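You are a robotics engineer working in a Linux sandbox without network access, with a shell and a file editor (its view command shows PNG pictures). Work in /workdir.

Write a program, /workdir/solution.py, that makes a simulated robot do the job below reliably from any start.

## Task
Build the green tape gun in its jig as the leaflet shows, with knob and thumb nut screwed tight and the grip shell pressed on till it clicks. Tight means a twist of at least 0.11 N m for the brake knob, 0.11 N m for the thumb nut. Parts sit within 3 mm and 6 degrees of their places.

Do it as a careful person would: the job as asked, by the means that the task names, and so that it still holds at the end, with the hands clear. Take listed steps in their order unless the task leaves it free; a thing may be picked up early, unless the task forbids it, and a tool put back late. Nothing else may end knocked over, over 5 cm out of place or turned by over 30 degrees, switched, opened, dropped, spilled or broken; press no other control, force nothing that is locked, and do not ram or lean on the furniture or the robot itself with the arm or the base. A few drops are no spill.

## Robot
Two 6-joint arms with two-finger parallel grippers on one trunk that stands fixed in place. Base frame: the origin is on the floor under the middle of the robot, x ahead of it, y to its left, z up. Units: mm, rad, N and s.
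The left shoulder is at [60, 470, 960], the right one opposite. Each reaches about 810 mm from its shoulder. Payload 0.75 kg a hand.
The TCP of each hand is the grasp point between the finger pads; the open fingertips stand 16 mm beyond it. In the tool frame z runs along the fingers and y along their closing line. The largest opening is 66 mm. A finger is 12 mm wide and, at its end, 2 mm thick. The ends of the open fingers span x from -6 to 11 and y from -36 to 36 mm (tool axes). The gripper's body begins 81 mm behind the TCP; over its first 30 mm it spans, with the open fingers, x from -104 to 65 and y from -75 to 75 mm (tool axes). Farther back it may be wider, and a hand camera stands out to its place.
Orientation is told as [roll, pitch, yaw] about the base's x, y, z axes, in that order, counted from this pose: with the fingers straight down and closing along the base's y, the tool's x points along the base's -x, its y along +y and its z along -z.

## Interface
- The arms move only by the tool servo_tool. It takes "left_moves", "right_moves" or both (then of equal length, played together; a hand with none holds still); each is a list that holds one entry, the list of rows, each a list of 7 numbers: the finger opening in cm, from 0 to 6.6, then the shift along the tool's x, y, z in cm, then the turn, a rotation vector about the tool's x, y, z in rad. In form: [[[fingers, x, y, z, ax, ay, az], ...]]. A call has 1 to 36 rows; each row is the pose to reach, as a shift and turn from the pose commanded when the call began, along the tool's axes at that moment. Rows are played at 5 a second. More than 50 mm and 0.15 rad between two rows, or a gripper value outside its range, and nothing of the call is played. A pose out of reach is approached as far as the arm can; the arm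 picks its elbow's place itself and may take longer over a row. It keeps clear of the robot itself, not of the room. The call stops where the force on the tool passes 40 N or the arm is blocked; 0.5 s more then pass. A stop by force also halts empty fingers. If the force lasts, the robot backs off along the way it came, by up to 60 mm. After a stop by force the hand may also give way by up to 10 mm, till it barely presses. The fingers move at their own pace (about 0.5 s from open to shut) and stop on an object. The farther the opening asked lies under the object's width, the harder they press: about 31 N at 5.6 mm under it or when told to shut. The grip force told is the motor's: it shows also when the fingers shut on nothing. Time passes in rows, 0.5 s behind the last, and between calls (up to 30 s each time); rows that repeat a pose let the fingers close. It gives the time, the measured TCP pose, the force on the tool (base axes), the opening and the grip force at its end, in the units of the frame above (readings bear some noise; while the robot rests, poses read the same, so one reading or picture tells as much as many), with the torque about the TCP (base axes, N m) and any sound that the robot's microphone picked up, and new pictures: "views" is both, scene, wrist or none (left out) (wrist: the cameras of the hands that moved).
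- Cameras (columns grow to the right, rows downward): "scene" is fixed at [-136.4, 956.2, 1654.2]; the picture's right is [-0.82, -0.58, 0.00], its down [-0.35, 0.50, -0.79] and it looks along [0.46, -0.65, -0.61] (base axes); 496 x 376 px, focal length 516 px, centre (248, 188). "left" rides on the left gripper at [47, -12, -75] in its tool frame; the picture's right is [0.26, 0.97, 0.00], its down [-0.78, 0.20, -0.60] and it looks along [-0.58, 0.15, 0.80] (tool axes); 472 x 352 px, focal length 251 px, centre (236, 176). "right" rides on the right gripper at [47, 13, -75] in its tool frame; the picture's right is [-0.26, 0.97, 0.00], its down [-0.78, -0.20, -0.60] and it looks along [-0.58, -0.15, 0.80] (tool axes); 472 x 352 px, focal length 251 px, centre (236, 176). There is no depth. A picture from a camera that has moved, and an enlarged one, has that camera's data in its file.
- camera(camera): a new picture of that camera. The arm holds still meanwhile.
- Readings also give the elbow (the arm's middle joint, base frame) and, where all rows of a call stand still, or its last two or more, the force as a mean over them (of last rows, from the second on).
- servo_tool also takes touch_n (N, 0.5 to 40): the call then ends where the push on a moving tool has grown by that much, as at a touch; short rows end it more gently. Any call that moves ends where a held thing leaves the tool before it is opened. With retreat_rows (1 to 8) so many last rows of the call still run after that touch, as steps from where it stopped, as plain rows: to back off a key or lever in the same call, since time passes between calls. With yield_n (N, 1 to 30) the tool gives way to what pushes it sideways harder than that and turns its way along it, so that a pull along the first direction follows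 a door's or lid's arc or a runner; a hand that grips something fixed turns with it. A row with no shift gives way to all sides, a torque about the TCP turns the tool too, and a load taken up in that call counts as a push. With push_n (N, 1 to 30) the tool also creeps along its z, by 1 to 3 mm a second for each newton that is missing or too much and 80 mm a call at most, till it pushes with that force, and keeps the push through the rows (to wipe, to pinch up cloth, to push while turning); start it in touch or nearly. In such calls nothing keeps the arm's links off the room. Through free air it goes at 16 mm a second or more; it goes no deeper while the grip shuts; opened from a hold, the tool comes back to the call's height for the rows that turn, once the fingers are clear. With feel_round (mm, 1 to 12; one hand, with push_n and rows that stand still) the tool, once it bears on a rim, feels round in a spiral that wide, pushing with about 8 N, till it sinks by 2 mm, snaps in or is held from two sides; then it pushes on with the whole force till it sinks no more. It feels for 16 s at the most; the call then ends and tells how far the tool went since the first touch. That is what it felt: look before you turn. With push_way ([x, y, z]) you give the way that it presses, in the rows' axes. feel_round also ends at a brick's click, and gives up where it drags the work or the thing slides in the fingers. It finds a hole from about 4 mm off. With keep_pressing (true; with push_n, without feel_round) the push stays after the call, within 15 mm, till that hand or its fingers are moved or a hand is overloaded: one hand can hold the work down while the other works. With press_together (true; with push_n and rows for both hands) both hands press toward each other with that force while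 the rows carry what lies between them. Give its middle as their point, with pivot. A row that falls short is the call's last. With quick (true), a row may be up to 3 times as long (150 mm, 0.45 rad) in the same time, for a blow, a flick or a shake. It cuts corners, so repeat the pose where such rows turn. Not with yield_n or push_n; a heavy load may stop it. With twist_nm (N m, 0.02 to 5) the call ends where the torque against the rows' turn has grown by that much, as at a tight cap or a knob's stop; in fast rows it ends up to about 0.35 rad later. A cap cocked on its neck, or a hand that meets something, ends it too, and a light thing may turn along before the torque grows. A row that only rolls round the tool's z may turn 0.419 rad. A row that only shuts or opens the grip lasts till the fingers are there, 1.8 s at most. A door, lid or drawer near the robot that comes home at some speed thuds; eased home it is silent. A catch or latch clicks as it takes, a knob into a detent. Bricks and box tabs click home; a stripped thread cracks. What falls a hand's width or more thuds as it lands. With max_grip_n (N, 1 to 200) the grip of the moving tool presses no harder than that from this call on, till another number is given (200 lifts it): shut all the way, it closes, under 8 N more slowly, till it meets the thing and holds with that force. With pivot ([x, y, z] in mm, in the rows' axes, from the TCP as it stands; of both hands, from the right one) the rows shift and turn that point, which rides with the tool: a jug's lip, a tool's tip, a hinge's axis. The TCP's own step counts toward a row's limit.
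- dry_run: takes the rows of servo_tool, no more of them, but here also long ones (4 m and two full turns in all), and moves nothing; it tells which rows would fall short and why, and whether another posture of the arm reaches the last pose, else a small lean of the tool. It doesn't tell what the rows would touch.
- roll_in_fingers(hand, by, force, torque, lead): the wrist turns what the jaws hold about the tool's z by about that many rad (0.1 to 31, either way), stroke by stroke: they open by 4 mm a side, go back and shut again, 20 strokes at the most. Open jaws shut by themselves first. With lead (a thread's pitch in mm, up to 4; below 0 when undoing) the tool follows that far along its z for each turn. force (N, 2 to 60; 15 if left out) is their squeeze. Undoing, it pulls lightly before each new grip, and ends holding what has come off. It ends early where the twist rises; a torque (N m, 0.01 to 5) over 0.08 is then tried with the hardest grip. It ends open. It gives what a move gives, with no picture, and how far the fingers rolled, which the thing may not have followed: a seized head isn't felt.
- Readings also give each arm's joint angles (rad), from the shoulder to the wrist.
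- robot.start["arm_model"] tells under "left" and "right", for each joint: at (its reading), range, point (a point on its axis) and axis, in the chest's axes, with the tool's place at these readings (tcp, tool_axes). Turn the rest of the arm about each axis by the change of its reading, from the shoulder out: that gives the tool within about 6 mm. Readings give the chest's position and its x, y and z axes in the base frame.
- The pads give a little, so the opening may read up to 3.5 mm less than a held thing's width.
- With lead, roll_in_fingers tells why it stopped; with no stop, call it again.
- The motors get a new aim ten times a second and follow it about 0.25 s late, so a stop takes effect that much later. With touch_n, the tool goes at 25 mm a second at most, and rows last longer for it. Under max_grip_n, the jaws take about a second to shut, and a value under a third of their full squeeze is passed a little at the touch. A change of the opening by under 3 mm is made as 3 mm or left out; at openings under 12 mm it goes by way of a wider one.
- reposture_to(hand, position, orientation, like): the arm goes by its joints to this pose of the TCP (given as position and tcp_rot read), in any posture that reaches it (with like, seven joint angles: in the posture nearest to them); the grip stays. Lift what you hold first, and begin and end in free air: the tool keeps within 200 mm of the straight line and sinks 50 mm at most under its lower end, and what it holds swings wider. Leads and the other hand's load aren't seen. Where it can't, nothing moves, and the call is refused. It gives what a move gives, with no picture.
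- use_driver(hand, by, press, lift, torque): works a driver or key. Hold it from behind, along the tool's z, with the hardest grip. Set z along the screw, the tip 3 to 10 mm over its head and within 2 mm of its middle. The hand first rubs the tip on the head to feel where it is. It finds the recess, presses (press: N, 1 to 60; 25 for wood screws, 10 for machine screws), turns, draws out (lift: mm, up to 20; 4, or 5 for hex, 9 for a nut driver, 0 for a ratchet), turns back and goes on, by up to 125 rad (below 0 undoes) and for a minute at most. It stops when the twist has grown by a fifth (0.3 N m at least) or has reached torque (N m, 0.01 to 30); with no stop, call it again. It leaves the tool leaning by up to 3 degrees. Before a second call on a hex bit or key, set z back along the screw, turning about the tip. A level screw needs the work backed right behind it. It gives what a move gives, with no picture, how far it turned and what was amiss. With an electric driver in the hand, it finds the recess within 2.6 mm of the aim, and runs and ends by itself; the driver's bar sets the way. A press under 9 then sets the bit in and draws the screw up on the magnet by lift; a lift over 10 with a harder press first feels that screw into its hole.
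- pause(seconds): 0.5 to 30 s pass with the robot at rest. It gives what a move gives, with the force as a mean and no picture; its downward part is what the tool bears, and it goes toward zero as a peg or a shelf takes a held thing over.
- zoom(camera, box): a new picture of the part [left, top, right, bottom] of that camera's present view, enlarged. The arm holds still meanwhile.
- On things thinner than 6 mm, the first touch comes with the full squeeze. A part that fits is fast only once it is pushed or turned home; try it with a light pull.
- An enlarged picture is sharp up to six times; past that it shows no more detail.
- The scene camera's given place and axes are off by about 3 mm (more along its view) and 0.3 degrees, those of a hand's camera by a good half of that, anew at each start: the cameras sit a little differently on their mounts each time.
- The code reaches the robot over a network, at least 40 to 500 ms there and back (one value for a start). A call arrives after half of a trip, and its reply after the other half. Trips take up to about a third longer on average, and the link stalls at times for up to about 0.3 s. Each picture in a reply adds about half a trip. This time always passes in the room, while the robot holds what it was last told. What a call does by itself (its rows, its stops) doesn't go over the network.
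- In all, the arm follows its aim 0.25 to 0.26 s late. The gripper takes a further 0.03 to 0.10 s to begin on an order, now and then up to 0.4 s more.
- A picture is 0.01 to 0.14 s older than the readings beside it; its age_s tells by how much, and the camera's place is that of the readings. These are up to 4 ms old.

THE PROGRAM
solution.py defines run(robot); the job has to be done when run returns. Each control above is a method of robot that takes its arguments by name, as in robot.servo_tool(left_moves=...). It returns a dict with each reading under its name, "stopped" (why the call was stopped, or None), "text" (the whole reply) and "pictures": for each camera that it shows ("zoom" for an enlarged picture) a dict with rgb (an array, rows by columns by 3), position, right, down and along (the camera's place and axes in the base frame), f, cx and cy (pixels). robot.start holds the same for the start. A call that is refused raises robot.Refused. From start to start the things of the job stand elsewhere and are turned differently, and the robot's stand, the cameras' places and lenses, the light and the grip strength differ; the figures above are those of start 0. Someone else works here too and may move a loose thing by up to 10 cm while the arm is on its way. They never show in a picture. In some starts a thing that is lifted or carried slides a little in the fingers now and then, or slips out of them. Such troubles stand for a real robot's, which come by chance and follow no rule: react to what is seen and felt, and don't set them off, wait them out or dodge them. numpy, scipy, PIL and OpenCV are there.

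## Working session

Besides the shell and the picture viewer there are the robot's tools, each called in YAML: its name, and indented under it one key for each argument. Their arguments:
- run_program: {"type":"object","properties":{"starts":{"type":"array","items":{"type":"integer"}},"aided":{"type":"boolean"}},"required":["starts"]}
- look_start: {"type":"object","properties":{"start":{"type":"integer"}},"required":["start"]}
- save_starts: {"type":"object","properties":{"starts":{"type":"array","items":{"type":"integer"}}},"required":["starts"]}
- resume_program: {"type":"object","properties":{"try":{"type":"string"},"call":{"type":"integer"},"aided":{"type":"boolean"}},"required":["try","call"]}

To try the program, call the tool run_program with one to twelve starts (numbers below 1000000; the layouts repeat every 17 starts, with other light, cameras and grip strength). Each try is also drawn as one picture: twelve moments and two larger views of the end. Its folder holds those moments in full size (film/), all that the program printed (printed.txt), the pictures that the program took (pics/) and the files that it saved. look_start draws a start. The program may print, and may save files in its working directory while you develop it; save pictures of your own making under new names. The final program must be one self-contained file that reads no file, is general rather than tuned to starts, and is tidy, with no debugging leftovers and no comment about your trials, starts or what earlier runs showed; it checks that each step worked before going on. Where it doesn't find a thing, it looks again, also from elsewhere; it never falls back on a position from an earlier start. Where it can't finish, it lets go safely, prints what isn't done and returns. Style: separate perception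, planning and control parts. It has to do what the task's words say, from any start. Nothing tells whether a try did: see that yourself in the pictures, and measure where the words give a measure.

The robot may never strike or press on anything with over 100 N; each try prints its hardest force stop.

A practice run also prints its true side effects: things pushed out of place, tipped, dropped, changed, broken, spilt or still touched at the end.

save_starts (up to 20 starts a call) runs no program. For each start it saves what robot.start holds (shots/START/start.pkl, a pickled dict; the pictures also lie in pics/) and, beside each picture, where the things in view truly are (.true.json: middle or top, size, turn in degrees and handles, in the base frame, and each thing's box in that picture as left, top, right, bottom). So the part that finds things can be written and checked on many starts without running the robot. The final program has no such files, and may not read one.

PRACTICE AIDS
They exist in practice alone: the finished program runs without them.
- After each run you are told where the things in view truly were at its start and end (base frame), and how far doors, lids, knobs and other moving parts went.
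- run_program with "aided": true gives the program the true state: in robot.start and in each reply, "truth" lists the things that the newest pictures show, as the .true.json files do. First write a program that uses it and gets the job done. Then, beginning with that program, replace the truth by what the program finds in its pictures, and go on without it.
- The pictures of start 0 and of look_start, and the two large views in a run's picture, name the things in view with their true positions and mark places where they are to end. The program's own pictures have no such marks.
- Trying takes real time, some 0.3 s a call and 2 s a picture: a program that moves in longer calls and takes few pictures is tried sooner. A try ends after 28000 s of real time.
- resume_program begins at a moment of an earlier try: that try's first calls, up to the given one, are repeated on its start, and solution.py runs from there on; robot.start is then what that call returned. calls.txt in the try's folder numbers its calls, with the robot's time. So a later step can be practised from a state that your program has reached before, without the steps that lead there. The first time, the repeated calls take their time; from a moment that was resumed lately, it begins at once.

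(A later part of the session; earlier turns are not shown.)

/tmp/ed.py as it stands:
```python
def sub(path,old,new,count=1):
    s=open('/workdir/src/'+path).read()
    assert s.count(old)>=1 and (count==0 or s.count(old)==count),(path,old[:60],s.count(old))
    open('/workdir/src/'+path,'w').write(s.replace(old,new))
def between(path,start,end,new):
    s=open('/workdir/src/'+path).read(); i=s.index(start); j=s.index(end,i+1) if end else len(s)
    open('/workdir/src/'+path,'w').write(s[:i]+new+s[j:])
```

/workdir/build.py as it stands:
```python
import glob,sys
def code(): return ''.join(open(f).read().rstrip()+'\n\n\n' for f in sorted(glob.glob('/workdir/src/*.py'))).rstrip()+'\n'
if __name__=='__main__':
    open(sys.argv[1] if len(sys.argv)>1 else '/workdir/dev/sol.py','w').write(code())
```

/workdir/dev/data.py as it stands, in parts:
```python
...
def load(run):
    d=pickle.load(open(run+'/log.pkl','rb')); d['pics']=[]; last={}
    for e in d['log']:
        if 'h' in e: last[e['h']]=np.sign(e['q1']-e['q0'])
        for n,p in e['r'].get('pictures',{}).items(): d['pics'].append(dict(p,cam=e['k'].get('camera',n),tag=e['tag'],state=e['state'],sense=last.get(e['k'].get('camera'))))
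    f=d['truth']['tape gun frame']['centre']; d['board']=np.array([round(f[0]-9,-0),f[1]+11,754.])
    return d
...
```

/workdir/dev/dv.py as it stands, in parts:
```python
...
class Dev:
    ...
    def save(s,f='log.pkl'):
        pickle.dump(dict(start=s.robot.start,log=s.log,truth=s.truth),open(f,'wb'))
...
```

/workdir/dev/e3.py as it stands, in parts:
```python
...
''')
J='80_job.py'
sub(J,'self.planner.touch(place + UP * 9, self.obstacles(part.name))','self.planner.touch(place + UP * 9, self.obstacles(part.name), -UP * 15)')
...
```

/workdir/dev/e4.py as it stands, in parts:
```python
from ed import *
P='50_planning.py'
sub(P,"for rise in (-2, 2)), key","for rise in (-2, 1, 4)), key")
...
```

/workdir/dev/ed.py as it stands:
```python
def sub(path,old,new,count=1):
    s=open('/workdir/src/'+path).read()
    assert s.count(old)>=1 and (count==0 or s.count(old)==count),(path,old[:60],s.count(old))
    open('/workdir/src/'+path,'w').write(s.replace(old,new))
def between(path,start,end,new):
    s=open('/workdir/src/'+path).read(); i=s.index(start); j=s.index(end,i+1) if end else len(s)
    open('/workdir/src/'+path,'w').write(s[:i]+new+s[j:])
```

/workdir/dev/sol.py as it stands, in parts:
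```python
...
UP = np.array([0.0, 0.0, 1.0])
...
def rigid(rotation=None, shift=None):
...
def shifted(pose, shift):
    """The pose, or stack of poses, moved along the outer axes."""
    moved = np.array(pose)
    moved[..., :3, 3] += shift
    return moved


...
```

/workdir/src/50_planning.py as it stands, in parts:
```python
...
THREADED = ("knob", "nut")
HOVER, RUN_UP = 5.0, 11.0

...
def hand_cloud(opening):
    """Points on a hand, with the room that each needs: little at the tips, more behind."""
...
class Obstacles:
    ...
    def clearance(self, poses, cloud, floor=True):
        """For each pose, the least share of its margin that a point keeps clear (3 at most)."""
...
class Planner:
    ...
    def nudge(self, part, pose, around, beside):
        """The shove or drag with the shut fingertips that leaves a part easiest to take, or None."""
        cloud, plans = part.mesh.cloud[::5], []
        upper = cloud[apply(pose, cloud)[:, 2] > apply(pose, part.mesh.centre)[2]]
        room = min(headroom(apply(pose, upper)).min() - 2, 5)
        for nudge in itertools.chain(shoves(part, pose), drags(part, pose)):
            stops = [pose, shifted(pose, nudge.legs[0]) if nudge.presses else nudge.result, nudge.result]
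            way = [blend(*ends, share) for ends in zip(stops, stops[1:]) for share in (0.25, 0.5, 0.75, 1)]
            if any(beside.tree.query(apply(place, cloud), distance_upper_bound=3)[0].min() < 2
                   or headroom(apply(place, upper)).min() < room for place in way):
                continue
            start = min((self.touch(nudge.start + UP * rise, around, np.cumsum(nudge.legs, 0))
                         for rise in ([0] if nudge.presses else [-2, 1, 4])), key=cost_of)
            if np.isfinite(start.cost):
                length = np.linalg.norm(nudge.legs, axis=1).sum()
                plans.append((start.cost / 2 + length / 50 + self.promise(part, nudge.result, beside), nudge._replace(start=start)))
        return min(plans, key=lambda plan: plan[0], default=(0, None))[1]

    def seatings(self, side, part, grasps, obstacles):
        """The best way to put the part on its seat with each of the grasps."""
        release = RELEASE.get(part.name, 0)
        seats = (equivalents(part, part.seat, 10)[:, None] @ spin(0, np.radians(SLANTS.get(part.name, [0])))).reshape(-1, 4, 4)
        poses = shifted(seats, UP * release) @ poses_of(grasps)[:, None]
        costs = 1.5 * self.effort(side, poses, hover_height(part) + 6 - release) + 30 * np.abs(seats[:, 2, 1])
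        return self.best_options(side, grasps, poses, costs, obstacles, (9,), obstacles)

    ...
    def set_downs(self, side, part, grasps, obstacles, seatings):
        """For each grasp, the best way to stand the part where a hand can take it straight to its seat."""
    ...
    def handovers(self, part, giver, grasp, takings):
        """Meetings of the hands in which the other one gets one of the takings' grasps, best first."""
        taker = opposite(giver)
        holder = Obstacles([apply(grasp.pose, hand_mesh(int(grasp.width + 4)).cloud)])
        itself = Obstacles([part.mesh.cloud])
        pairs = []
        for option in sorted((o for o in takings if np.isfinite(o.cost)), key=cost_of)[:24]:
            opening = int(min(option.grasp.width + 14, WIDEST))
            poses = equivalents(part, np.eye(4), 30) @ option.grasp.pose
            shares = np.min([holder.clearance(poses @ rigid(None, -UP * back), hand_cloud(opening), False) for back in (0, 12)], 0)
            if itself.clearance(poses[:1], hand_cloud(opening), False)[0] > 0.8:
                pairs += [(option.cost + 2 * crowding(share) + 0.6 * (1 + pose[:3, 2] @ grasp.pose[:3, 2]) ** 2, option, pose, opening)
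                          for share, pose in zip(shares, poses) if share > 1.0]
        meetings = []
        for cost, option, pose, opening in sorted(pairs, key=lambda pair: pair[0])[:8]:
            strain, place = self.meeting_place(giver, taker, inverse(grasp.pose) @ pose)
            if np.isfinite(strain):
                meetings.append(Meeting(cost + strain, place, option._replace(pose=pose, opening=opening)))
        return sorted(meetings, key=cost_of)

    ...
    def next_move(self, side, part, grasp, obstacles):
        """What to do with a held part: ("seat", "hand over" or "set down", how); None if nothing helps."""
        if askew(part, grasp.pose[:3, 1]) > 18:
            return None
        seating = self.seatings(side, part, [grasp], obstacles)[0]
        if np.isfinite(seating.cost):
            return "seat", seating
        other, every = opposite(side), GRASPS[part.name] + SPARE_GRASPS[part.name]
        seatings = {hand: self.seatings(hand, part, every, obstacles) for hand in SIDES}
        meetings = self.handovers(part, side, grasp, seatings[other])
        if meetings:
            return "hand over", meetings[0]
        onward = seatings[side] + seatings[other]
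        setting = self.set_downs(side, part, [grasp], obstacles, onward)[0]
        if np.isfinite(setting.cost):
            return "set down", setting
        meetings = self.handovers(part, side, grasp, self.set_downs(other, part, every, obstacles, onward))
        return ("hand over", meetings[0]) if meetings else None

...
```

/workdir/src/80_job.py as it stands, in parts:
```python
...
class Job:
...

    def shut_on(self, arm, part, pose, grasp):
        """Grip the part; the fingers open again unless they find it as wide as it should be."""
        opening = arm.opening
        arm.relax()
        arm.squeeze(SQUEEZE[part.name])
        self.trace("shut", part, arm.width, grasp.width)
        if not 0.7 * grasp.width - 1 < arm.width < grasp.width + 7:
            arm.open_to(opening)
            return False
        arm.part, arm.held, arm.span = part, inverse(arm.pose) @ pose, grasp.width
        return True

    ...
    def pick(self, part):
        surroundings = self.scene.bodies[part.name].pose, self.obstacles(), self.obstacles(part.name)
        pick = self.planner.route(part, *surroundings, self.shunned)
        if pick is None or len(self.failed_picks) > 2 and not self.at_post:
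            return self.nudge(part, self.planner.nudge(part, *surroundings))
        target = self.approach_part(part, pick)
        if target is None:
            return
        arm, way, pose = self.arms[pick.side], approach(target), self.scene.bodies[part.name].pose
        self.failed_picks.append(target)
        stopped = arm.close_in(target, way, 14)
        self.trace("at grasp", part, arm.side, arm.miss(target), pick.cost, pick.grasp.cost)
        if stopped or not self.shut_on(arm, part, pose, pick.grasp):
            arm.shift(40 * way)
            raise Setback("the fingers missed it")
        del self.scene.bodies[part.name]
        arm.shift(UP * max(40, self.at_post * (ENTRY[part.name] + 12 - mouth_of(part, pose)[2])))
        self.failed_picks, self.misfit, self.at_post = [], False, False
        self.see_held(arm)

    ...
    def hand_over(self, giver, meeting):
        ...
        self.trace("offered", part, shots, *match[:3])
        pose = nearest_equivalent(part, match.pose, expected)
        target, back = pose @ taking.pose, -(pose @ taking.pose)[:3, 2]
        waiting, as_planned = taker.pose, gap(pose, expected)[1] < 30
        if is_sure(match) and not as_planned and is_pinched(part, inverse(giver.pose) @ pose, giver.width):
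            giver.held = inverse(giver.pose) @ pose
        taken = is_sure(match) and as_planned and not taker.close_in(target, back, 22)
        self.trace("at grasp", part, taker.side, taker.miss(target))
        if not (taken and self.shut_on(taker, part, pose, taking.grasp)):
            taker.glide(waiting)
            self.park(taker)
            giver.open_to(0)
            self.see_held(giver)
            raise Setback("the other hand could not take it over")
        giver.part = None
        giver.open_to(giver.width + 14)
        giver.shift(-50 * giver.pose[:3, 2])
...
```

```bash
cd /workdir/dev; python3 - <<'E'
from ed import *
sub('50_planning.py','''            shares = np.min([holder.clearance(poses @ rigid(None, -UP * back), hand_cloud(opening), False) for back in (0, 12)], 0)
''','''            shares = np.min([holder.clearance(poses @ rigid(None, -UP * back), hand_cloud(width), False)
                             for back, width in ((12, opening), (0, opening), (0, int(option.grasp.width)))], 0)
''')
sub('50_planning.py','''        meetings = self.handovers(part, side, grasp, seatings[other])
        if meetings:
            return "hand over", meetings[0]
        onward = seatings[side] + seatings[other]
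        setting = self.set_downs(side, part, [grasp], obstacles, onward)[0]
        if np.isfinite(setting.cost):
            return "set down", setting
        meetings = self.handovers(part, side, grasp, self.set_downs(other, part, every, obstacles, onward))
''','''        meetings = self.handovers(part, side, grasp, seatings[other])
        if meetings and part.mesh.radius > ROOM_FOR_TWO_HANDS:
            return "hand over", meetings[0]
        onward = seatings[side] + seatings[other]
        setting = self.set_downs(side, part, [grasp], obstacles, onward)[0]
        if np.isfinite(setting.cost):
            return "set down", setting
        meetings = meetings or self.handovers(part, side, grasp, self.set_downs(other, part, every, obstacles, onward))
''')
sub('50_planning.py','HOVER, RUN_UP = 5.0, 11.0','HOVER, RUN_UP, ROOM_FOR_TWO_HANDS = 5.0, 11.0, 20.0')
sub('50_planning.py','shifted(pose, nudge.legs[0]) if nudge.presses else nudge.result, nudge.result]','shifted(pose, 0.88 * nudge.legs[0]) if nudge.presses else nudge.result, nudge.result]')
sub('80_job.py','''    def shut_on(self, arm, part, pose, grasp):
        """Grip the part; the fingers open again unless they find it as wide as it should be."""''','''    def shut_on(self, arm, part, pose, grasp, leeway):
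        """Grip the part; the fingers open again unless they find it as wide as it should be."""''')
sub('80_job.py','arm.width < grasp.width + 7:','arm.width < grasp.width + leeway:')
sub('80_job.py','self.shut_on(arm, part, pose, pick.grasp)','self.shut_on(arm, part, pose, pick.grasp, 7)')
sub('80_job.py','self.shut_on(taker, part, pose, taking.grasp)','self.shut_on(taker, part, pose, taking.grasp, 2)')
E
cd ..; python3 build.py; cd dev;  export OMP_NUM_THREADS=1; (python3 p4.py 0,1,2,3,4,5,6 > /tmp/a.txt 2>&1 &  python3 p4.py 7,9,10,12,14,15,16 > /tmp/b.txt 2>&1; wait); cat /tmp/a.txt /tmp/b.txt | sed 's/([0-9]*)//g'
```

```text
0 was:Ls0.9 hub:Ls0.9 rol:Ls1.1 kno:Ls1.0 gui:R~s0.7 rub:Ls1.4 wip:R*hs1.1 che:Rhs1.4 nut:Rs0.6 she:Rs0.5
1 was:Ls0.7 hub:Ls0.7 rol:Ls0.8 kno:Ls0.8 gui:Rs1.0 rub:Rs0.6 wip:Rhs1.2 che:Rhs0.8 nut:Lhs0.9 she:SHOVE[[60.0, 11.0]]R~s0.6
2 was:Ls0.8 hub:Ls1.0 rol:Ls0.8 kno:Ls0.5 gui:Rs1.0 rub:Rs0.7 wip:Rhs1.7 che:Rhs1.1 nut:Ls0.8 she:Rs0.5
3 was:Ls0.8 hub:Ls1.0 rol:Ls0.8 kno:Ls0.5 gui:Rs1.0 rub:Rs0.7 wip:Rhs1.7 che:R*hs1.1 nut:Ls0.8 she:Rs0.5
4 was:Ls0.7 hub:Ls0.7 rol:Ls0.8 kno:RdLs0.8 gui:Rs1.0 rub:Rs0.6 wip:Rhs1.2 che:Rhs0.8 nut:Rs0.9 she:RdRs0.6
5 was:Ls1.0 hub:Ls0.9 rol:Ls1.1 kno:Ls0.8 gui:Rs0.7 rub:Rhs1.1 wip:Rhs1.2 che:Rhs1.3 nut:Ls1.0 she:SHOVE[[61.0, 8.0]]Rs0.7
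6 was:Ls0.7 hub:Ls0.7 rol:Ls0.8 kno:Ls0.8 gui:Rs1.0 rub:Rs0.6 wip:Rhs1.2 che:Rhs0.8 nut:Rs0.9 she:Rs0.5
7 was:Ls0.7 hub:Ls0.7 rol:Ls0.8 kno:Ls0.8 gui:Rs1.0 rub:Rs0.6 wip:Rhs1.2 che:Rhs0.8 nut:Rs0.9 she:R*hdRs0.7
9 was:Ls0.7 hub:Ls0.7 rol:Ls0.8 kno:Ls0.8 gui:Rs1.0 rub:Rs0.6 wip:Rhs1.2 che:Rhs0.8 nut:Rs0.9 she:Rs0.6
10 was:Ls0.9 hub:Ls0.9 rol:Ls0.8 kno:Ls0.9 gui:Rs0.8 rub:Rhs1.1 wip:R*hs1.0 che:Rhs1.0 nut:Rs0.7 she:Rs<11>0.3
12 was:Ls0.7 hub:Ls0.7 rol:Ls0.8 kno:Ls0.8 gui:Rs1.0 rub:Rs0.6 wip:Rhs1.2 che:Rhs0.8 nut:Lhs0.9 she:Rs0.5
14 was:Ls0.9 hub:Ls0.9 rol:Ls0.8 kno:Ls0.9 gui:Rs0.8 rub:Ls1.3 wip:Rhs1.0 che:Rhs1.0 nut:Rs0.7 she:SHOVE[[60.0, -13.0]]R~d<14>Rs0.4
15 was:Ls0.7 hub:Ls0.7 rol:Ls0.8 kno:Ls0.8 gui:Rhs0.7 rub:Rs0.6 wip:Rhs0.9 che:Rhs0.8 nut:Rs0.9 she:Rs0.6
16 was:Ls0.7 hub:Ls0.7 rol:Ls0.8 kno:Ls0.8 gui:Rs1.0 rub:Rhs0.6 wip:Rhs1.2 che:Rhs0.8 nut:Rs0.9 she:Rs0.6
```

run_program:
  starts: [78,62,64,58]
  aided: true

```text
start 78: the program ran to its end; ended at 1827 s after 707 calls; force stops 0; side effects: none; picture: runs/027_start78/film.png
truly, at the start (base frame, mm): felt washer middle [480.0, 225.0, 765.0], turned -90.0 degrees; tape hub middle [495.0, 325.0, 784.0], turned -90.0 degrees; red tape roll middle [633.0, 357.0, 778.0], turned 143.0 degrees; rubber roller middle [551.0, -113.0, 780.0], turned -137.0 degrees; guide roller middle [659.0, -129.0, 780.0], turned -20.0 degrees; tape wiper middle [681.0, -251.0, 759.0], turned 87.0 degrees; cheek plate middle [580.0, -205.0, 765.0], turned -90.0 degrees; brake knob middle [607.0, 225.0, 762.0], turned -172.0 degrees; thumb nut middle [459.0, -234.0, 760.0], turned -3.0 degrees; grip shell middle [502.0, -313.0, 755.0], turned -1.0 degrees; tape gun board middle [555.0, 50.0, 757.0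], turned -90.0 degrees; tape gun frame middle [564.0, 39.0, 793.0], turned -90.0 degrees
truly, at the end (base frame, mm): tape hub middle [601.0, 124.0, 791.0], turned -160.0 degrees; red tape roll middle [601.0, 124.0, 788.0], turned 133.0 degrees; rubber roller middle [522.0, 73.0, 783.0], turned -1.0 degrees; guide roller middle [539.0, 43.0, 783.0], turned -52.0 degrees; tape wiper middle [497.0, 121.0, 783.0], turned -62.0 degrees; cheek plate middle [523.0, 74.0, 812.0], turned 118.0 degrees; brake knob middle [600.0, 124.0, 830.0], turned -151.0 degrees; thumb nut middle [522.0, 74.0, 822.0], turned 99.0 degrees; grip shell middle [597.0, -24.0, 790.0], turned -90.0 degrees
truly, parts that move: orange gun brake knob turns from 0 (shut) to 180 (open) degrees: 0 at the start, 0 to 0 on the way, 0 at the end; orange gun hub turns from 0 (shut) to 360 (open) degrees: -0 at the start, -0 to -0 on the way, -0 at the end; orange gun tape guide turns from 0 (shut) to 38 (open) degrees: -0.2 at the start, -0.2 to -0.2 on the way, -0.2 at the end; orange gun roller turns from 0 (shut) to 360 (open) degrees: -0 at the start, -0 to -0 on the way, -0 at the end; first clear tape length turns from 0 (shut) to 140 (open) degrees: -0 at the start, -0 to -0 on the way, -0 at the end; second clear tape length turns from 0 (shut) to 140 (open) degrees: 0 at the start, 0 to 0 on the way, 0 at the end
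LEFT [] calls 707 cpu 154

start 62: the program ran to its end; ended at 1689 s after 726 calls; force stops 0; side effects: none; picture: runs/027_start62/film.png
truly, at the start (base frame, mm): felt washer middle [480.0, 175.0, 765.0], turned -90.0 degrees; tape hub middle [450.0, 270.0, 784.0], turned 79.0 degrees; red tape roll middle [628.0, 317.0, 778.0], turned -114.0 degrees; rubber roller middle [495.0, -160.0, 780.0], turned -90.0 degrees; guide roller middle [653.0, -123.0, 780.0], turned -83.0 degrees; tape wiper middle [578.0, -349.0, 759.0], turned 152.0 degrees; cheek plate middle [580.0, -255.0, 765.0], turned -90.0 degrees; brake knob middle [546.0, 161.0, 762.0], turned -120.0 degrees; grip shell middle [674.0, -258.0, 761.0], turned -14.0 degrees; tape gun board middle [555.0, 0.0, 757.0], turned -90.0 degrees; tape gun frame middle [564.0, -11.0, 793.0], turned -90.0 degrees
truly, at the end (base frame, mm): tape hub middle [599.0, 75.0, 791.0], turned 2.0 degrees; red tape roll middle [599.0, 75.0, 788.0], turned -97.0 degrees; rubber roller middle [521.0, 25.0, 783.0], turned -52.0 degrees; guide roller middle [538.0, -6.0, 783.0], turned -40.0 degrees; tape wiper middle [496.0, 72.0, 783.0], turned -62.0 degrees; cheek plate middle [521.0, 25.0, 812.0], turned 118.0 degrees; brake knob middle [599.0, 75.0, 830.0], turned -104.0 degrees; thumb nut middle [521.0, 25.0, 822.0], turned -79.0 degrees; grip shell middle [595.0, -73.0, 790.0], turned -90.0 degrees
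truly, parts that move: orange gun brake knob turns from 0 (shut) to 180 (open) degrees: 0 at the start, 0 to 0 on the way, 0 at the end; orange gun hub turns from 0 (shut) to 360 (open) degrees: -0 at the start, -0 to -0 on the way, -0 at the end; orange gun tape guide turns from 0 (shut) to 38 (open) degrees: -0.2 at the start, -0.2 to -0.2 on the way, -0.2 at the end; orange gun roller turns from 0 (shut) to 360 (open) degrees: -0 at the start, -0 to -0 on the way, -0 at the end; first clear tape length turns from 0 (shut) to 140 (open) degrees: -0 at the start, -0 to -0 on the way, -0 at the end; second clear tape length turns from 0 (shut) to 140 (open) degrees: 0 at the start, 0 to 0 on the way, 0 at the end; third clear tape length turns from 0 (shut) to 140 (open) degrees: 0 at the start, 0 to 0 on the way, 0 at the end
LEFT [] calls 726 cpu 188

start 64: the program ran to its end; ended at 1676 s after 703 calls; force stops 0; side effects: none; picture: runs/027_start64/film.png
truly, at the start (base frame, mm): felt washer middle [480.0, 125.0, 765.0], turned -90.0 degrees; tape hub middle [447.0, 314.0, 782.0], turned -28.0 degrees; red tape roll middle [631.0, 260.0, 778.0], turned -19.0 degrees; rubber roller middle [495.0, -210.0, 780.0], turned -90.0 degrees; guide roller middle [582.0, -208.0, 780.0], turned -103.0 degrees; tape wiper middle [544.0, -306.0, 763.0], turned -128.0 degrees; cheek plate middle [581.0, -306.0, 767.0], turned -90.0 degrees; brake knob middle [616.0, 111.0, 762.0], turned 1.0 degrees; thumb nut middle [442.0, -63.0, 760.0], turned -104.0 degrees; grip shell middle [666.0, -374.0, 761.0], turned -110.0 degrees; tape gun frame middle [564.0, -61.0, 793.0], turned -90.0 degrees; tape gun board middle [555.0, -50.0, 757.0],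 turned -90.0 degrees
truly, at the end (base frame, mm): tape hub middle [600.0, 24.0, 791.0], turned -144.0 degrees; red tape roll middle [600.0, 24.0, 788.0], turned -70.0 degrees; rubber roller middle [523.0, -26.0, 783.0], turned -83.0 degrees; guide roller middle [539.0, -57.0, 783.0], turned -107.0 degrees; tape wiper middle [497.0, 21.0, 783.0], turned -62.0 degrees; cheek plate middle [522.0, -26.0, 812.0], turned 119.0 degrees; brake knob middle [600.0, 24.0, 830.0], turned 29.0 degrees; thumb nut middle [522.0, -26.0, 822.0], turned -153.0 degrees; grip shell middle [597.0, -124.0, 790.0], turned -90.0 degrees
truly, parts that move: orange gun brake knob turns from 0 (shut) to 180 (open) degrees: 0 at the start, 0 to 0 on the way, 0 at the end; orange gun hub turns from 0 (shut) to 360 (open) degrees: -0 at the start, -0 to -0 on the way, -0 at the end; orange gun tape guide turns from 0 (shut) to 38 (open) degrees: -0.2 at the start, -0.2 to -0.2 on the way, -0.2 at the end; first clear tape length turns from 0 (shut) to 140 (open) degrees: -0 at the start, -0 to -0 on the way, -0 at the end; orange gun roller turns from 0 (shut) to 360 (open) degrees: -0 at the start, -0 to -0 on the way, -0 at the end
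LEFT [] calls 703 cpu 173

start 58: the program ran to its end; ended at 1789 s after 802 calls; force stops 0; side effects: none; picture: runs/027_start58/film.png
truly, at the start (base frame, mm): felt washer middle [480.0, 125.0, 765.0], turned -90.0 degrees; tape hub middle [377.0, 90.0, 777.0], turned 84.0 degrees; red tape roll middle [608.0, 283.0, 778.0], turned -109.0 degrees; rubber roller middle [495.0, -210.0, 780.0], turned -90.0 degrees; guide roller middle [501.0, -260.0, 780.0], turned 93.0 degrees; tape wiper middle [533.0, -401.0, 757.0], turned 77.0 degrees; cheek plate middle [580.0, -305.0, 765.0], turned -90.0 degrees; brake knob middle [662.0, 102.0, 762.0], turned 157.0 degrees; thumb nut middle [380.0, -163.0, 746.0], turned -114.0 degrees; grip shell middle [635.0, -419.0, 757.0], turned -1.0 degrees; tape gun frame middle [564.0, -61.0, 793.0], turned -90.0 degrees; tape gun board middle [555.0, -50.0, 757.0], turned -90.0 degrees
truly, at the end (base frame, mm): tape hub middle [601.0, 24.0, 791.0], turned -166.0 degrees; red tape roll middle [600.0, 23.0, 788.0], turned -178.0 degrees; rubber roller middle [523.0, -26.0, 783.0], turned -32.0 degrees; guide roller middle [539.0, -57.0, 783.0], turned 45.0 degrees; tape wiper middle [498.0, 21.0, 783.0], turned -62.0 degrees; cheek plate middle [523.0, -26.0, 812.0], turned 118.0 degrees; brake knob middle [600.0, 24.0, 830.0], turned 165.0 degrees; thumb nut middle [523.0, -26.0, 822.0], turned -86.0 degrees; grip shell middle [597.0, -124.0, 790.0], turned -90.0 degrees
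truly, parts that move: orange gun brake knob turns from 0 (shut) to 180 (open) degrees: 0 at the start, 0 to 0 on the way, 0 at the end; orange gun hub turns from 0 (shut) to 360 (open) degrees: -0 at the start, -0 to -0 on the way, -0 at the end; orange gun tape guide turns from 0 (shut) to 38 (open) degrees: -0.2 at the start, -0.2 to -0.2 on the way, -0.2 at the end; orange gun roller turns from 0 (shut) to 360 (open) degrees: -0 at the start, -0 to -0 on the way, -0 at the end; orange gun wiper turns from -20 (shut) to 50 (open) degrees: 0 at the start, 0 to 0 on the way, 0 at the end
shell: the other hand could not take it over
LEFT [] calls 802 cpu 201
```

```bash
cd /workdir; ./odd.py 027 | grep -v unregistered
```

```text
##### 027_start58
<101 servo_tool> the left tool went since the first touch: [0.6, 1.0, -68.1] stopped in row 6 (left hand): it sank and b
[160 310s] seen knob v18 sup 0.73 sc 7.5 [106.9 154.8 9.8] t 0 ([107, 152, 8], 0, 157) n2
[171 333s] at grasp knob left [0.2 -0.6 -0.5] 2.9 0.0
[437 949s] move wiper right hand over
[442 963s] offered wiper v40 sup 0.76 sc 7.6 [-92.1 -10.7 174.9] t 49 ([-95, -9, 174], 131, -30) n2 in [18.7 -0. 21.7] w 51.3
[509 1072s] move cheek right hand over
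[686 1561s] seen shell v60 sup 0.85 sc 4.2 [75. -368.5 6.5] t 91 ([79, -368, 3], 90, -1) n2
[689 1566s] seen shell v61 sup 0.85 sc 4.4 [73.5 -367.5 7.8] t 90 ([79, -368, 3], 90, -1) n2
[695 1574s] held shell v62 sup 0.82 sc 2.5 [74.6 -368.1 46.2] t 83 ([81, -368, 41], 89, -1) n1 in [4. 0.3 17. ] w 13.8
[695 1574s] move shell right hand over
[701 1596s] offered shell v63 sup 0.60 sc 2.8 [-62.6 67.6 188.6] t 8 ([-63, 68, 187], 9, 128) n2 in [4.6 -0.3 16.6] w 13.8
[712 1616s] move shell left hand over
[717 1626s] at grasp shell right [-19.1 83.8 -30.4]
!! shell: the other hand could not take it over
[721 1634s] move shell left set down
[744 1685s] at grasp shell right [0.7 -1.6 -0.3] 4.4 0.0
!! LEFT [] calls 802 cpu 201
was47/28 hub143/74 rol218/113 kno288/154 gui749/315 rub834/367 wip921/425 che1032/490 nut1152/559 she1545/681 1780
##### 027_start62
[31 81s] seen washer v1 sup 0.74 sc 8.0 [-78.2 177.2 13.3] t 1 ([-75, 175, 11], 0, -90) n2
[38 90s] held washer v2 sup 0.65 sc 3.8 [-75.7 178.7 53. ] t 1 ([-75, 174, 51], 0, -91) n2 in [2.7 -0.1 11.6] w 33.4
[88 173s] held hub v7 sup 0.76 sc 7.6 [-106.1 272. 73.9] t 1 ([-105, 270, 72], 0, 79) n1 in [15.3 -0.6 30.4] w 21.1
[122 241s] seen roll v11 sup 0.84 sc 14.6 [71.6 319.3 25.4] t 0 ([73, 317, 24], 0, -113) n1
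[161 304s] seen knob v16 sup 0.78 sc 9.6 [-10.3 163.9 10. ] t 0 ([-9, 161, 8], 0, -120) n2
<186 servo_tool> the left tool went since the first touch: [-0.4, 1.0, -0.7]
[350 811s] move rubber right hand over
[365 839s] held rubber v32 sup 0.56 sc 3.7 [-79.3 19.6 186.9] t 101 ([-80, 19, 187], 101, 94) n4 in [12.1 0.5 21.7] w 28.9
[414 919s] at grasp wiper right [0. 1. 0.9] 3.6 1.3
[419 923s] move wiper right
[440 985s] held wiper v42 sup 0.70 sc 3.5 [-80.7 -82.6 39.1] t 90 ([-80, -88, 43], 90, -90) n2 in [-12.5 0.8 23.9] w 51.3
[440 985s] move wiper right hand over
[496 1092s] move cheek right hand over
<528 servo_tool> the left tool went since the first touch: [0.1, -0.3, -4.3] stopped in row 6 (left hand): it sank and b
[551 1195s] held nut v57 sup 0.70 sc 4.9 [-158.8 -258.8 32.2] t 1 ([-159, -256, 34], 1, 164) n2 in [6.1 0.4 17.1] w 23.0
<653 servo_tool> right hand out of reach, approached as far as the arm can: row 16 (row 16: the arm can't take that pose
[664 1572s] move shell right set down
!! LEFT [] calls 726 cpu 188
was48/28 hub140/73 rol223/118 kno288/156 gui701/286 rub778/335 wip902/408 che1065/485 nut1171/540 she1544/651 1680
##### 027_start64
[38 94s] held washer v2 sup 0.69 sc 4.4 [-74.5 177.5 45.8] t 2 ([-78, 175, 48], 2, -93) n2 in [3.8 1.2 12.3] w 33.2
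[133 268s] seen roll v13 sup 0.39 sc -2.4 [84.5 285.3 34.5] t 0 ([28, 260, 24], 0, -17) n1
[190 381s] at grasp knob left [-1.5 -0.7 -0.5] 2.7 0.0
[432 997s] at grasp wiper right [-0.8 0.4 -0.7] 3.3 1.3
[437 1001s] move wiper right hand over
[443 1021s] offered wiper v41 sup 0.79 sc 6.6 [-108.8 -4.3 169.2] t 58 ([-109, 0, 170], 122, -22) n2 in [19.1 -0.1 23.8] w 51.2
[483 1090s] seen wiper v45 sup 0.59 sc 4.5 [-57.5 72.7 29.1] t 1 ([-57, 73, 29], 179, -62) n4
[495 1127s] move cheek right hand over
!! LEFT [] calls 703 cpu 173
was50/28 hub150/76 rol250/129 kno350/178 gui803/329 rub891/378 wip964/421 che1090/483 nut1201/538 she1572/650 1665
##### 027_start78
[127 288s] held roll v12 sup 0.82 sc 4.6 [80.2 308.9 57.4] t 1 ([79, 307, 61], 0, 145) n1 in [9.9 -44.5 24.8] w 12.5
[277 779s] held guide v24 sup 0.66 sc 2.3 [110.8 -175.3 62.3] t 8 ([104, -179, 66], 1, -20) n2 in [14.8 -1.4 20.3] w 13.2
[285 800s] held guide v25 sup 0.58 sc 3.1 [-26. -7. 91.] t 7 ([-27, -6, 91], 8, -48) n4 in [12. -2. 28.1] w 13.2
[293 812s] held guide v26 sup 0.54 sc 3.0 [-14.8 -4.1 95.9] t 0 ([-17, -3, 96], 3, -48) n4 in [14. -1.3 21.2] w 13.2
[302 827s] held guide v27 sup 0.51 sc 2.1 [-16.6 -4.4 83.3] t 1 ([-18, -4, 83], 3, -48) n4 in [13.9 -1.2 22. ] w 13.2
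[348 911s] move rubber right hand over
[354 933s] offered rubber v31 sup 0.75 sc 5.3 [-98.9 -100.7 178.5] t 67 ([-95, -101, 179], 67, -148) n2 in [11.5 -0.4 21.5] w 29.0
[412 1050s] at grasp wiper right [1.2 1.3 0.6] 6.7 1.8
[417 1055s] move wiper right hand over
[490 1220s] move cheek right hand over
[647 1693s] move shell right set down
[663 1740s] at grasp shell right [0.7 0.4 1.4] 3.4 1.5
!! LEFT [] calls 707 cpu 154
was58/28 hub167/74 rol261/117 kno337/156 gui747/265 rub880/336 wip1012/397 che1175/475 nut1316/539 she1663/636 1817
```

View /workdir/runs/027_start64/film.png

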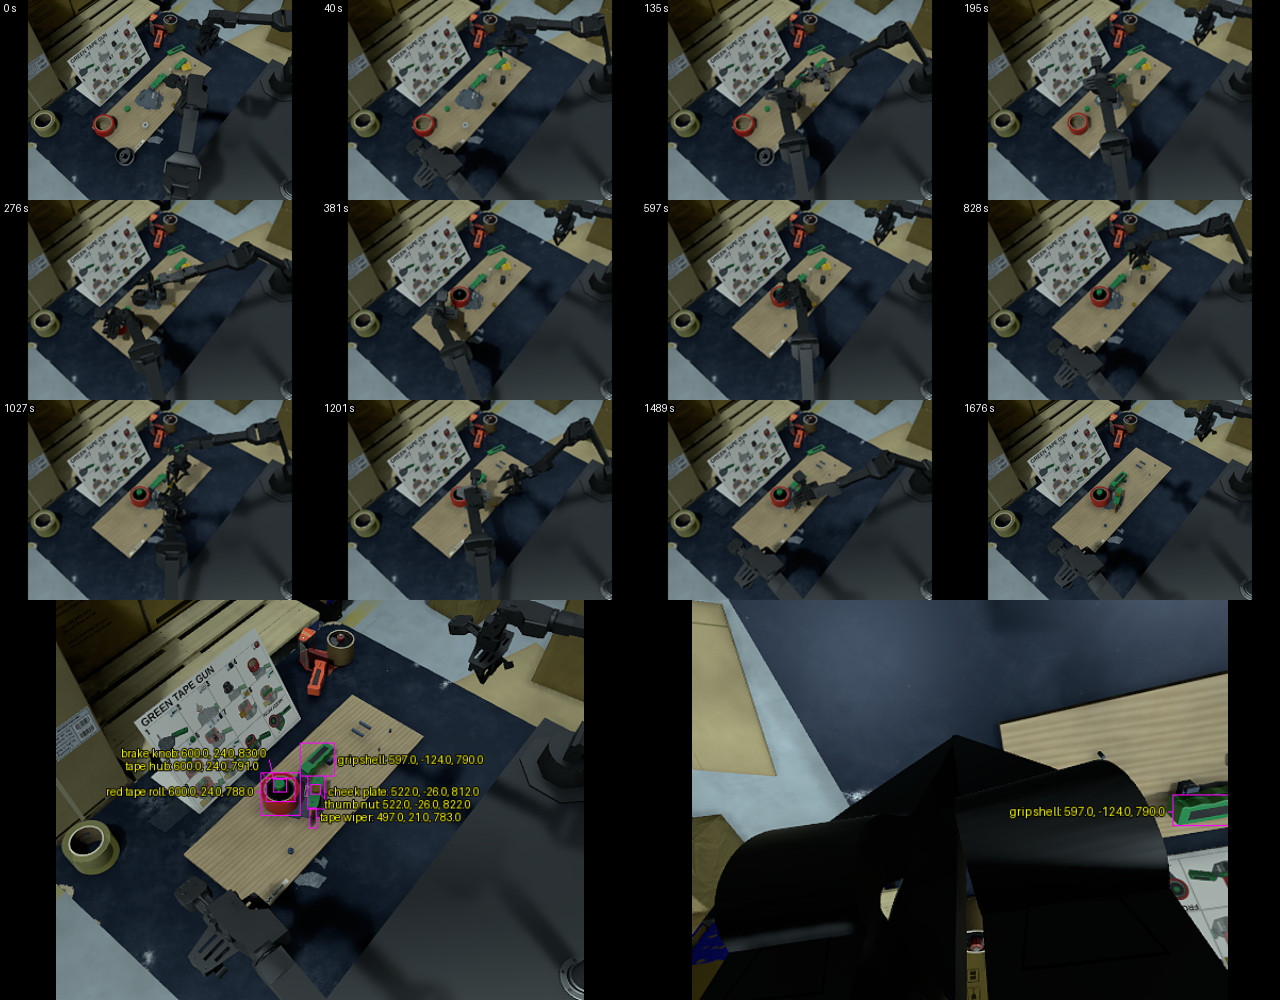

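```bash
cd /workdir; for r in runs/026* runs/027* runs/022*; do echo -n "$r: "; for p in washer hub roll knob guide rubber wiper cheek nut shell; do echo -n "$p $(grep "seen $p" $r/trace.txt | grep '(\[' | sed -n '1p;$p' | sed -E 's/.*\], (-?[0-9]+), -?[0-9]+\).*/\1/' | tr '\n' '>') "; done; echo; done; ls tmp | head -50; ls pics | head
```

```text
runs/026_start52: washer 0>0> hub 0>0> roll 12>0> knob 0>0> guide 0>0> rubber 0>0> wiper 90>180> cheek 0>180> nut 180>0> shell 24>0> 
runs/026_start56: washer 0>0> hub 17>0> roll 13>0> knob 0>0> guide 0>0> rubber 0>180> wiper 3>180> cheek 0>180> nut 0>0> shell 26>0> 
runs/026_start59: washer 0>0> hub 0>0> roll 0>0> knob 0>0> guide 0>0> rubber 0>180> wiper 90>1> cheek 0>180> nut 0>0> shell 0>0> 
runs/026_start61: washer 0>0> hub 0>0> roll 0>0> knob 0>0> guide 0>0> rubber 0>180> wiper 90>0> cheek 0>180> nut 0>90> shell  
runs/027_start58: washer 0>0> hub 9>0> roll 0>0> knob 0>0> guide 0>0> rubber 0>0> wiper 90>180> cheek 0>180> nut 0>0> shell 90>0> 
runs/027_start62: washer 0>0> hub 0>0> roll 0>0> knob 0>0> guide 0>0> rubber 0>180> wiper 90>1> cheek 0>180> nut 0>0> shell 0>0> 
runs/027_start64: washer 0>0> hub 16>0> roll 0>0> knob 0>0> guide 0>0> rubber 0>0> wiper 90>179> cheek 0>180> nut 0>0> shell 0>0> 
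runs/027_start78: washer 0>0> hub 0>0> roll 0>0> knob 0>0> guide 0>0> rubber 0>180> wiper 90>0> cheek 0>180> nut 0>0> shell 29>0> 
runs/022_start13: washer  hub  roll  knob  guide  rubber  wiper  cheek  nut  shell  
runs/022_start2: washer  hub  roll  knob  guide  rubber  wiper  cheek  nut  shell  
runs/022_start6: washer  hub  roll  knob  guide  rubber  wiper  cheek  nut  shell  
runs/022_start9: washer  hub  roll  knob  guide  rubber  wiper  cheek  nut  shell  
a.png
b.png
cl17.png
cl18.png
cl19.png
cl20.png
cl21.png
cl22.png
cl23.png
cl24.png
cl26.png
cl27.png
cl29.png
cl31.png
cl32.png
cl33.png
m.png
o0
o1
```

```bash
cd /workdir; ls runs | head -30 | tr '\n' ' '; ls runs/001*/pics runs/002*/pics | head -60 | tr '\n' ' '; ls runs/027_start64/v0[3-5]* | grep jpg | xargs -n1 basename | tr '\n' ' '
```

```text
002_start0 003_start0 004_start1 004_start8 005_start1 006_start9 007_start9 008_start17 008_start18 008_start19 009_start20 009_start21 009_start22 009_start23 009_start24 009_start26 009_start27 009_start29 009_start31 009_start32 009_start33 010_start2 011_start2 012_start2 013_start2 014_start2 015_start2 016_start2 017_start2 018_start2 runs/002_start0/pics: 000_left.json 000_left.png 000_right.json 000_right.png 000_scene.json 000_scene.png 001_zoom.json 001_zoom.png 002_zoom.json 002_zoom.png 003_zoom.json 003_zoom.png 004_zoom.json 004_zoom.png 005_zoom.json 005_zoom.png 006_zoom.json 006_zoom.png 007_zoom.json 007_zoom.png 008_zoom.json 008_zoom.png v030a_held_guide.jpg v030b_held_guide.jpg v030c_held_guide.jpg v030d_held_guide.jpg v031a_held_guide.jpg v031b_held_guide.jpg v031c_held_guide.jpg v031d_held_guide.jpg v032a_held_guide.jpg v032b_held_guide.jpg v032c_held_guide.jpg v032d_held_guide.jpg v033a_seen_guide.jpg v033b_seen_guide.jpg v033c_seen_guide.jpg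 v033d_seen_guide.jpg v034a_seen_rubber.jpg v034b_seen_rubber.jpg v035a_held_rubber.jpg v035b_held_rubber.jpg v036a_held_rubber.jpg v036b_held_rubber.jpg v036c_held_rubber.jpg v036d_held_rubber.jpg v037a_held_rubber.jpg v037b_held_rubber.jpg v037c_held_rubber.jpg v037d_held_rubber.jpg v038a_seen_rubber.jpg v038b_seen_rubber.jpg v038c_seen_rubber.jpg v038d_seen_rubber.jpg v039a_seen_wiper.jpg v039b_seen_wiper.jpg v040a_held_wiper.jpg v040b_held_wiper.jpg v041a_offered_wiper.jpg v041b_offered_wiper.jpg v042a_held_wiper.jpg v042b_held_wiper.jpg v042c_held_wiper.jpg v042d_held_wiper.jpg v043a_held_wiper.jpg v043b_held_wiper.jpg v043c_held_wiper.jpg v044a_held_wiper.jpg v044b_held_wiper.jpg v044c_held_wiper.jpg v045a_seen_wiper.jpg v045b_seen_wiper.jpg v045c_seen_wiper.jpg v045d_seen_wiper.jpg v046a_seen_cheek.jpg v046b_seen_cheek.jpg v047a_held_cheek.jpg v048a_offered_cheek.jpg v048b_offered_cheek.jpg v049a_held_cheek.jpg v049b_held_cheek.jpg v049c_held_cheek.jpg v049d_held_cheek.jpg v050a_held_cheek.jpg v050b_held_cheek.jpg v050c_held_cheek.jpg v051a_held_cheek.jpg v051b_held_cheek.jpg v051c_held_cheek.jpg v051d_held_cheek.jpg v052a_seen_cheek.jpg v052b_seen_cheek.jpg v052c_seen_cheek.jpg v052d_seen_cheek.jpg v053a_seen_nut.jpg v053b_seen_nut.jpg v054a_held_nut.jpg v054b_held_nut.jpg v055a_held_nut.jpg v055b_held_nut.jpg v055c_held_nut.jpg v055d_held_nut.jpg v056a_held_nut.jpg v056b_held_nut.jpg v056c_held_nut.jpg v056d_held_nut.jpg v057a_held_nut.jpg v057b_held_nut.jpg v057c_held_nut.jpg v057d_held_nut.jpg v058a_seen_nut.jpg v058b_seen_nut.jpg v058c_seen_nut.jpg v058d_seen_nut.jpg v059a_seen_nut.jpg v059b_seen_nut.jpg v059c_seen_nut.jpg v059d_seen_nut.jpg ls: cannot access 'runs/001*/pics': No such file or directory
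```

```bash
cd /workdir; cat > dev/raw.py <<'E'
import sys,pickle,numpy as np
from PIL import Image,ImageDraw
ims=[]
for a in sys.argv[2:]:
    f,i=a.split(':'); d=pickle.load(open(f'/workdir/runs/{f}.pkl','rb')); im=np.float32(d['shots'][int(i)]['rgb'])/255
    im=Image.fromarray((255*im**.7).astype('uint8')); ImageDraw.Draw(im).text((3,3),a,fill=(255,255,0)); ims.append(im)
c=int(sys.argv[1]); W=Image.new('RGB',(472*c,352*-(-len(ims)//c)))
for k,im in enumerate(ims): W.paste(im,(472*(k%c),352*(k//c)))
W.save('/tmp/m.png')
E
R=027_start64; python3 dev/raw.py 3 $R/v039:1 $R/v041:1 $R/v045:1 $R/v046:1 $R/v048:1 $R/v052:1 $R/v034:1 027_start78/v031:1 027_start78/v032:1; for f in runs/003_start0/pics/*zoom.json runs/004_start1/pics/*zoom.json; do echo -n "$(basename $f .json) "; done; ls runs/003_start0 runs/004_start1 | head -40 | tr '\n' ' '
```

```text
009_zoom 009_zoom 014_zoom 018_zoom 023_zoom 027_zoom 032_zoom 037_zoom 041_zoom 046_zoom 050_zoom 055_zoom 059_zoom 064_zoom 068_zoom 073_zoom 077_zoom 082_zoom 088_zoom 092_zoom 097_zoom 101_zoom 106_zoom 110_zoom 115_zoom 119_zoom 124_zoom 129_zoom 133_zoom 138_zoom 142_zoom 147_zoom 151_zoom 156_zoom 160_zoom 165_zoom 169_zoom 174_zoom 178_zoom 183_zoom 187_zoom 192_zoom 196_zoom 201_zoom 205_zoom 209_zoom runs/003_start0: calls.txt film film.png log.pkl pics printed.txt solution.py  runs/004_start1: calls.txt film film.png log.pkl pics printed.txt solution.py 
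```

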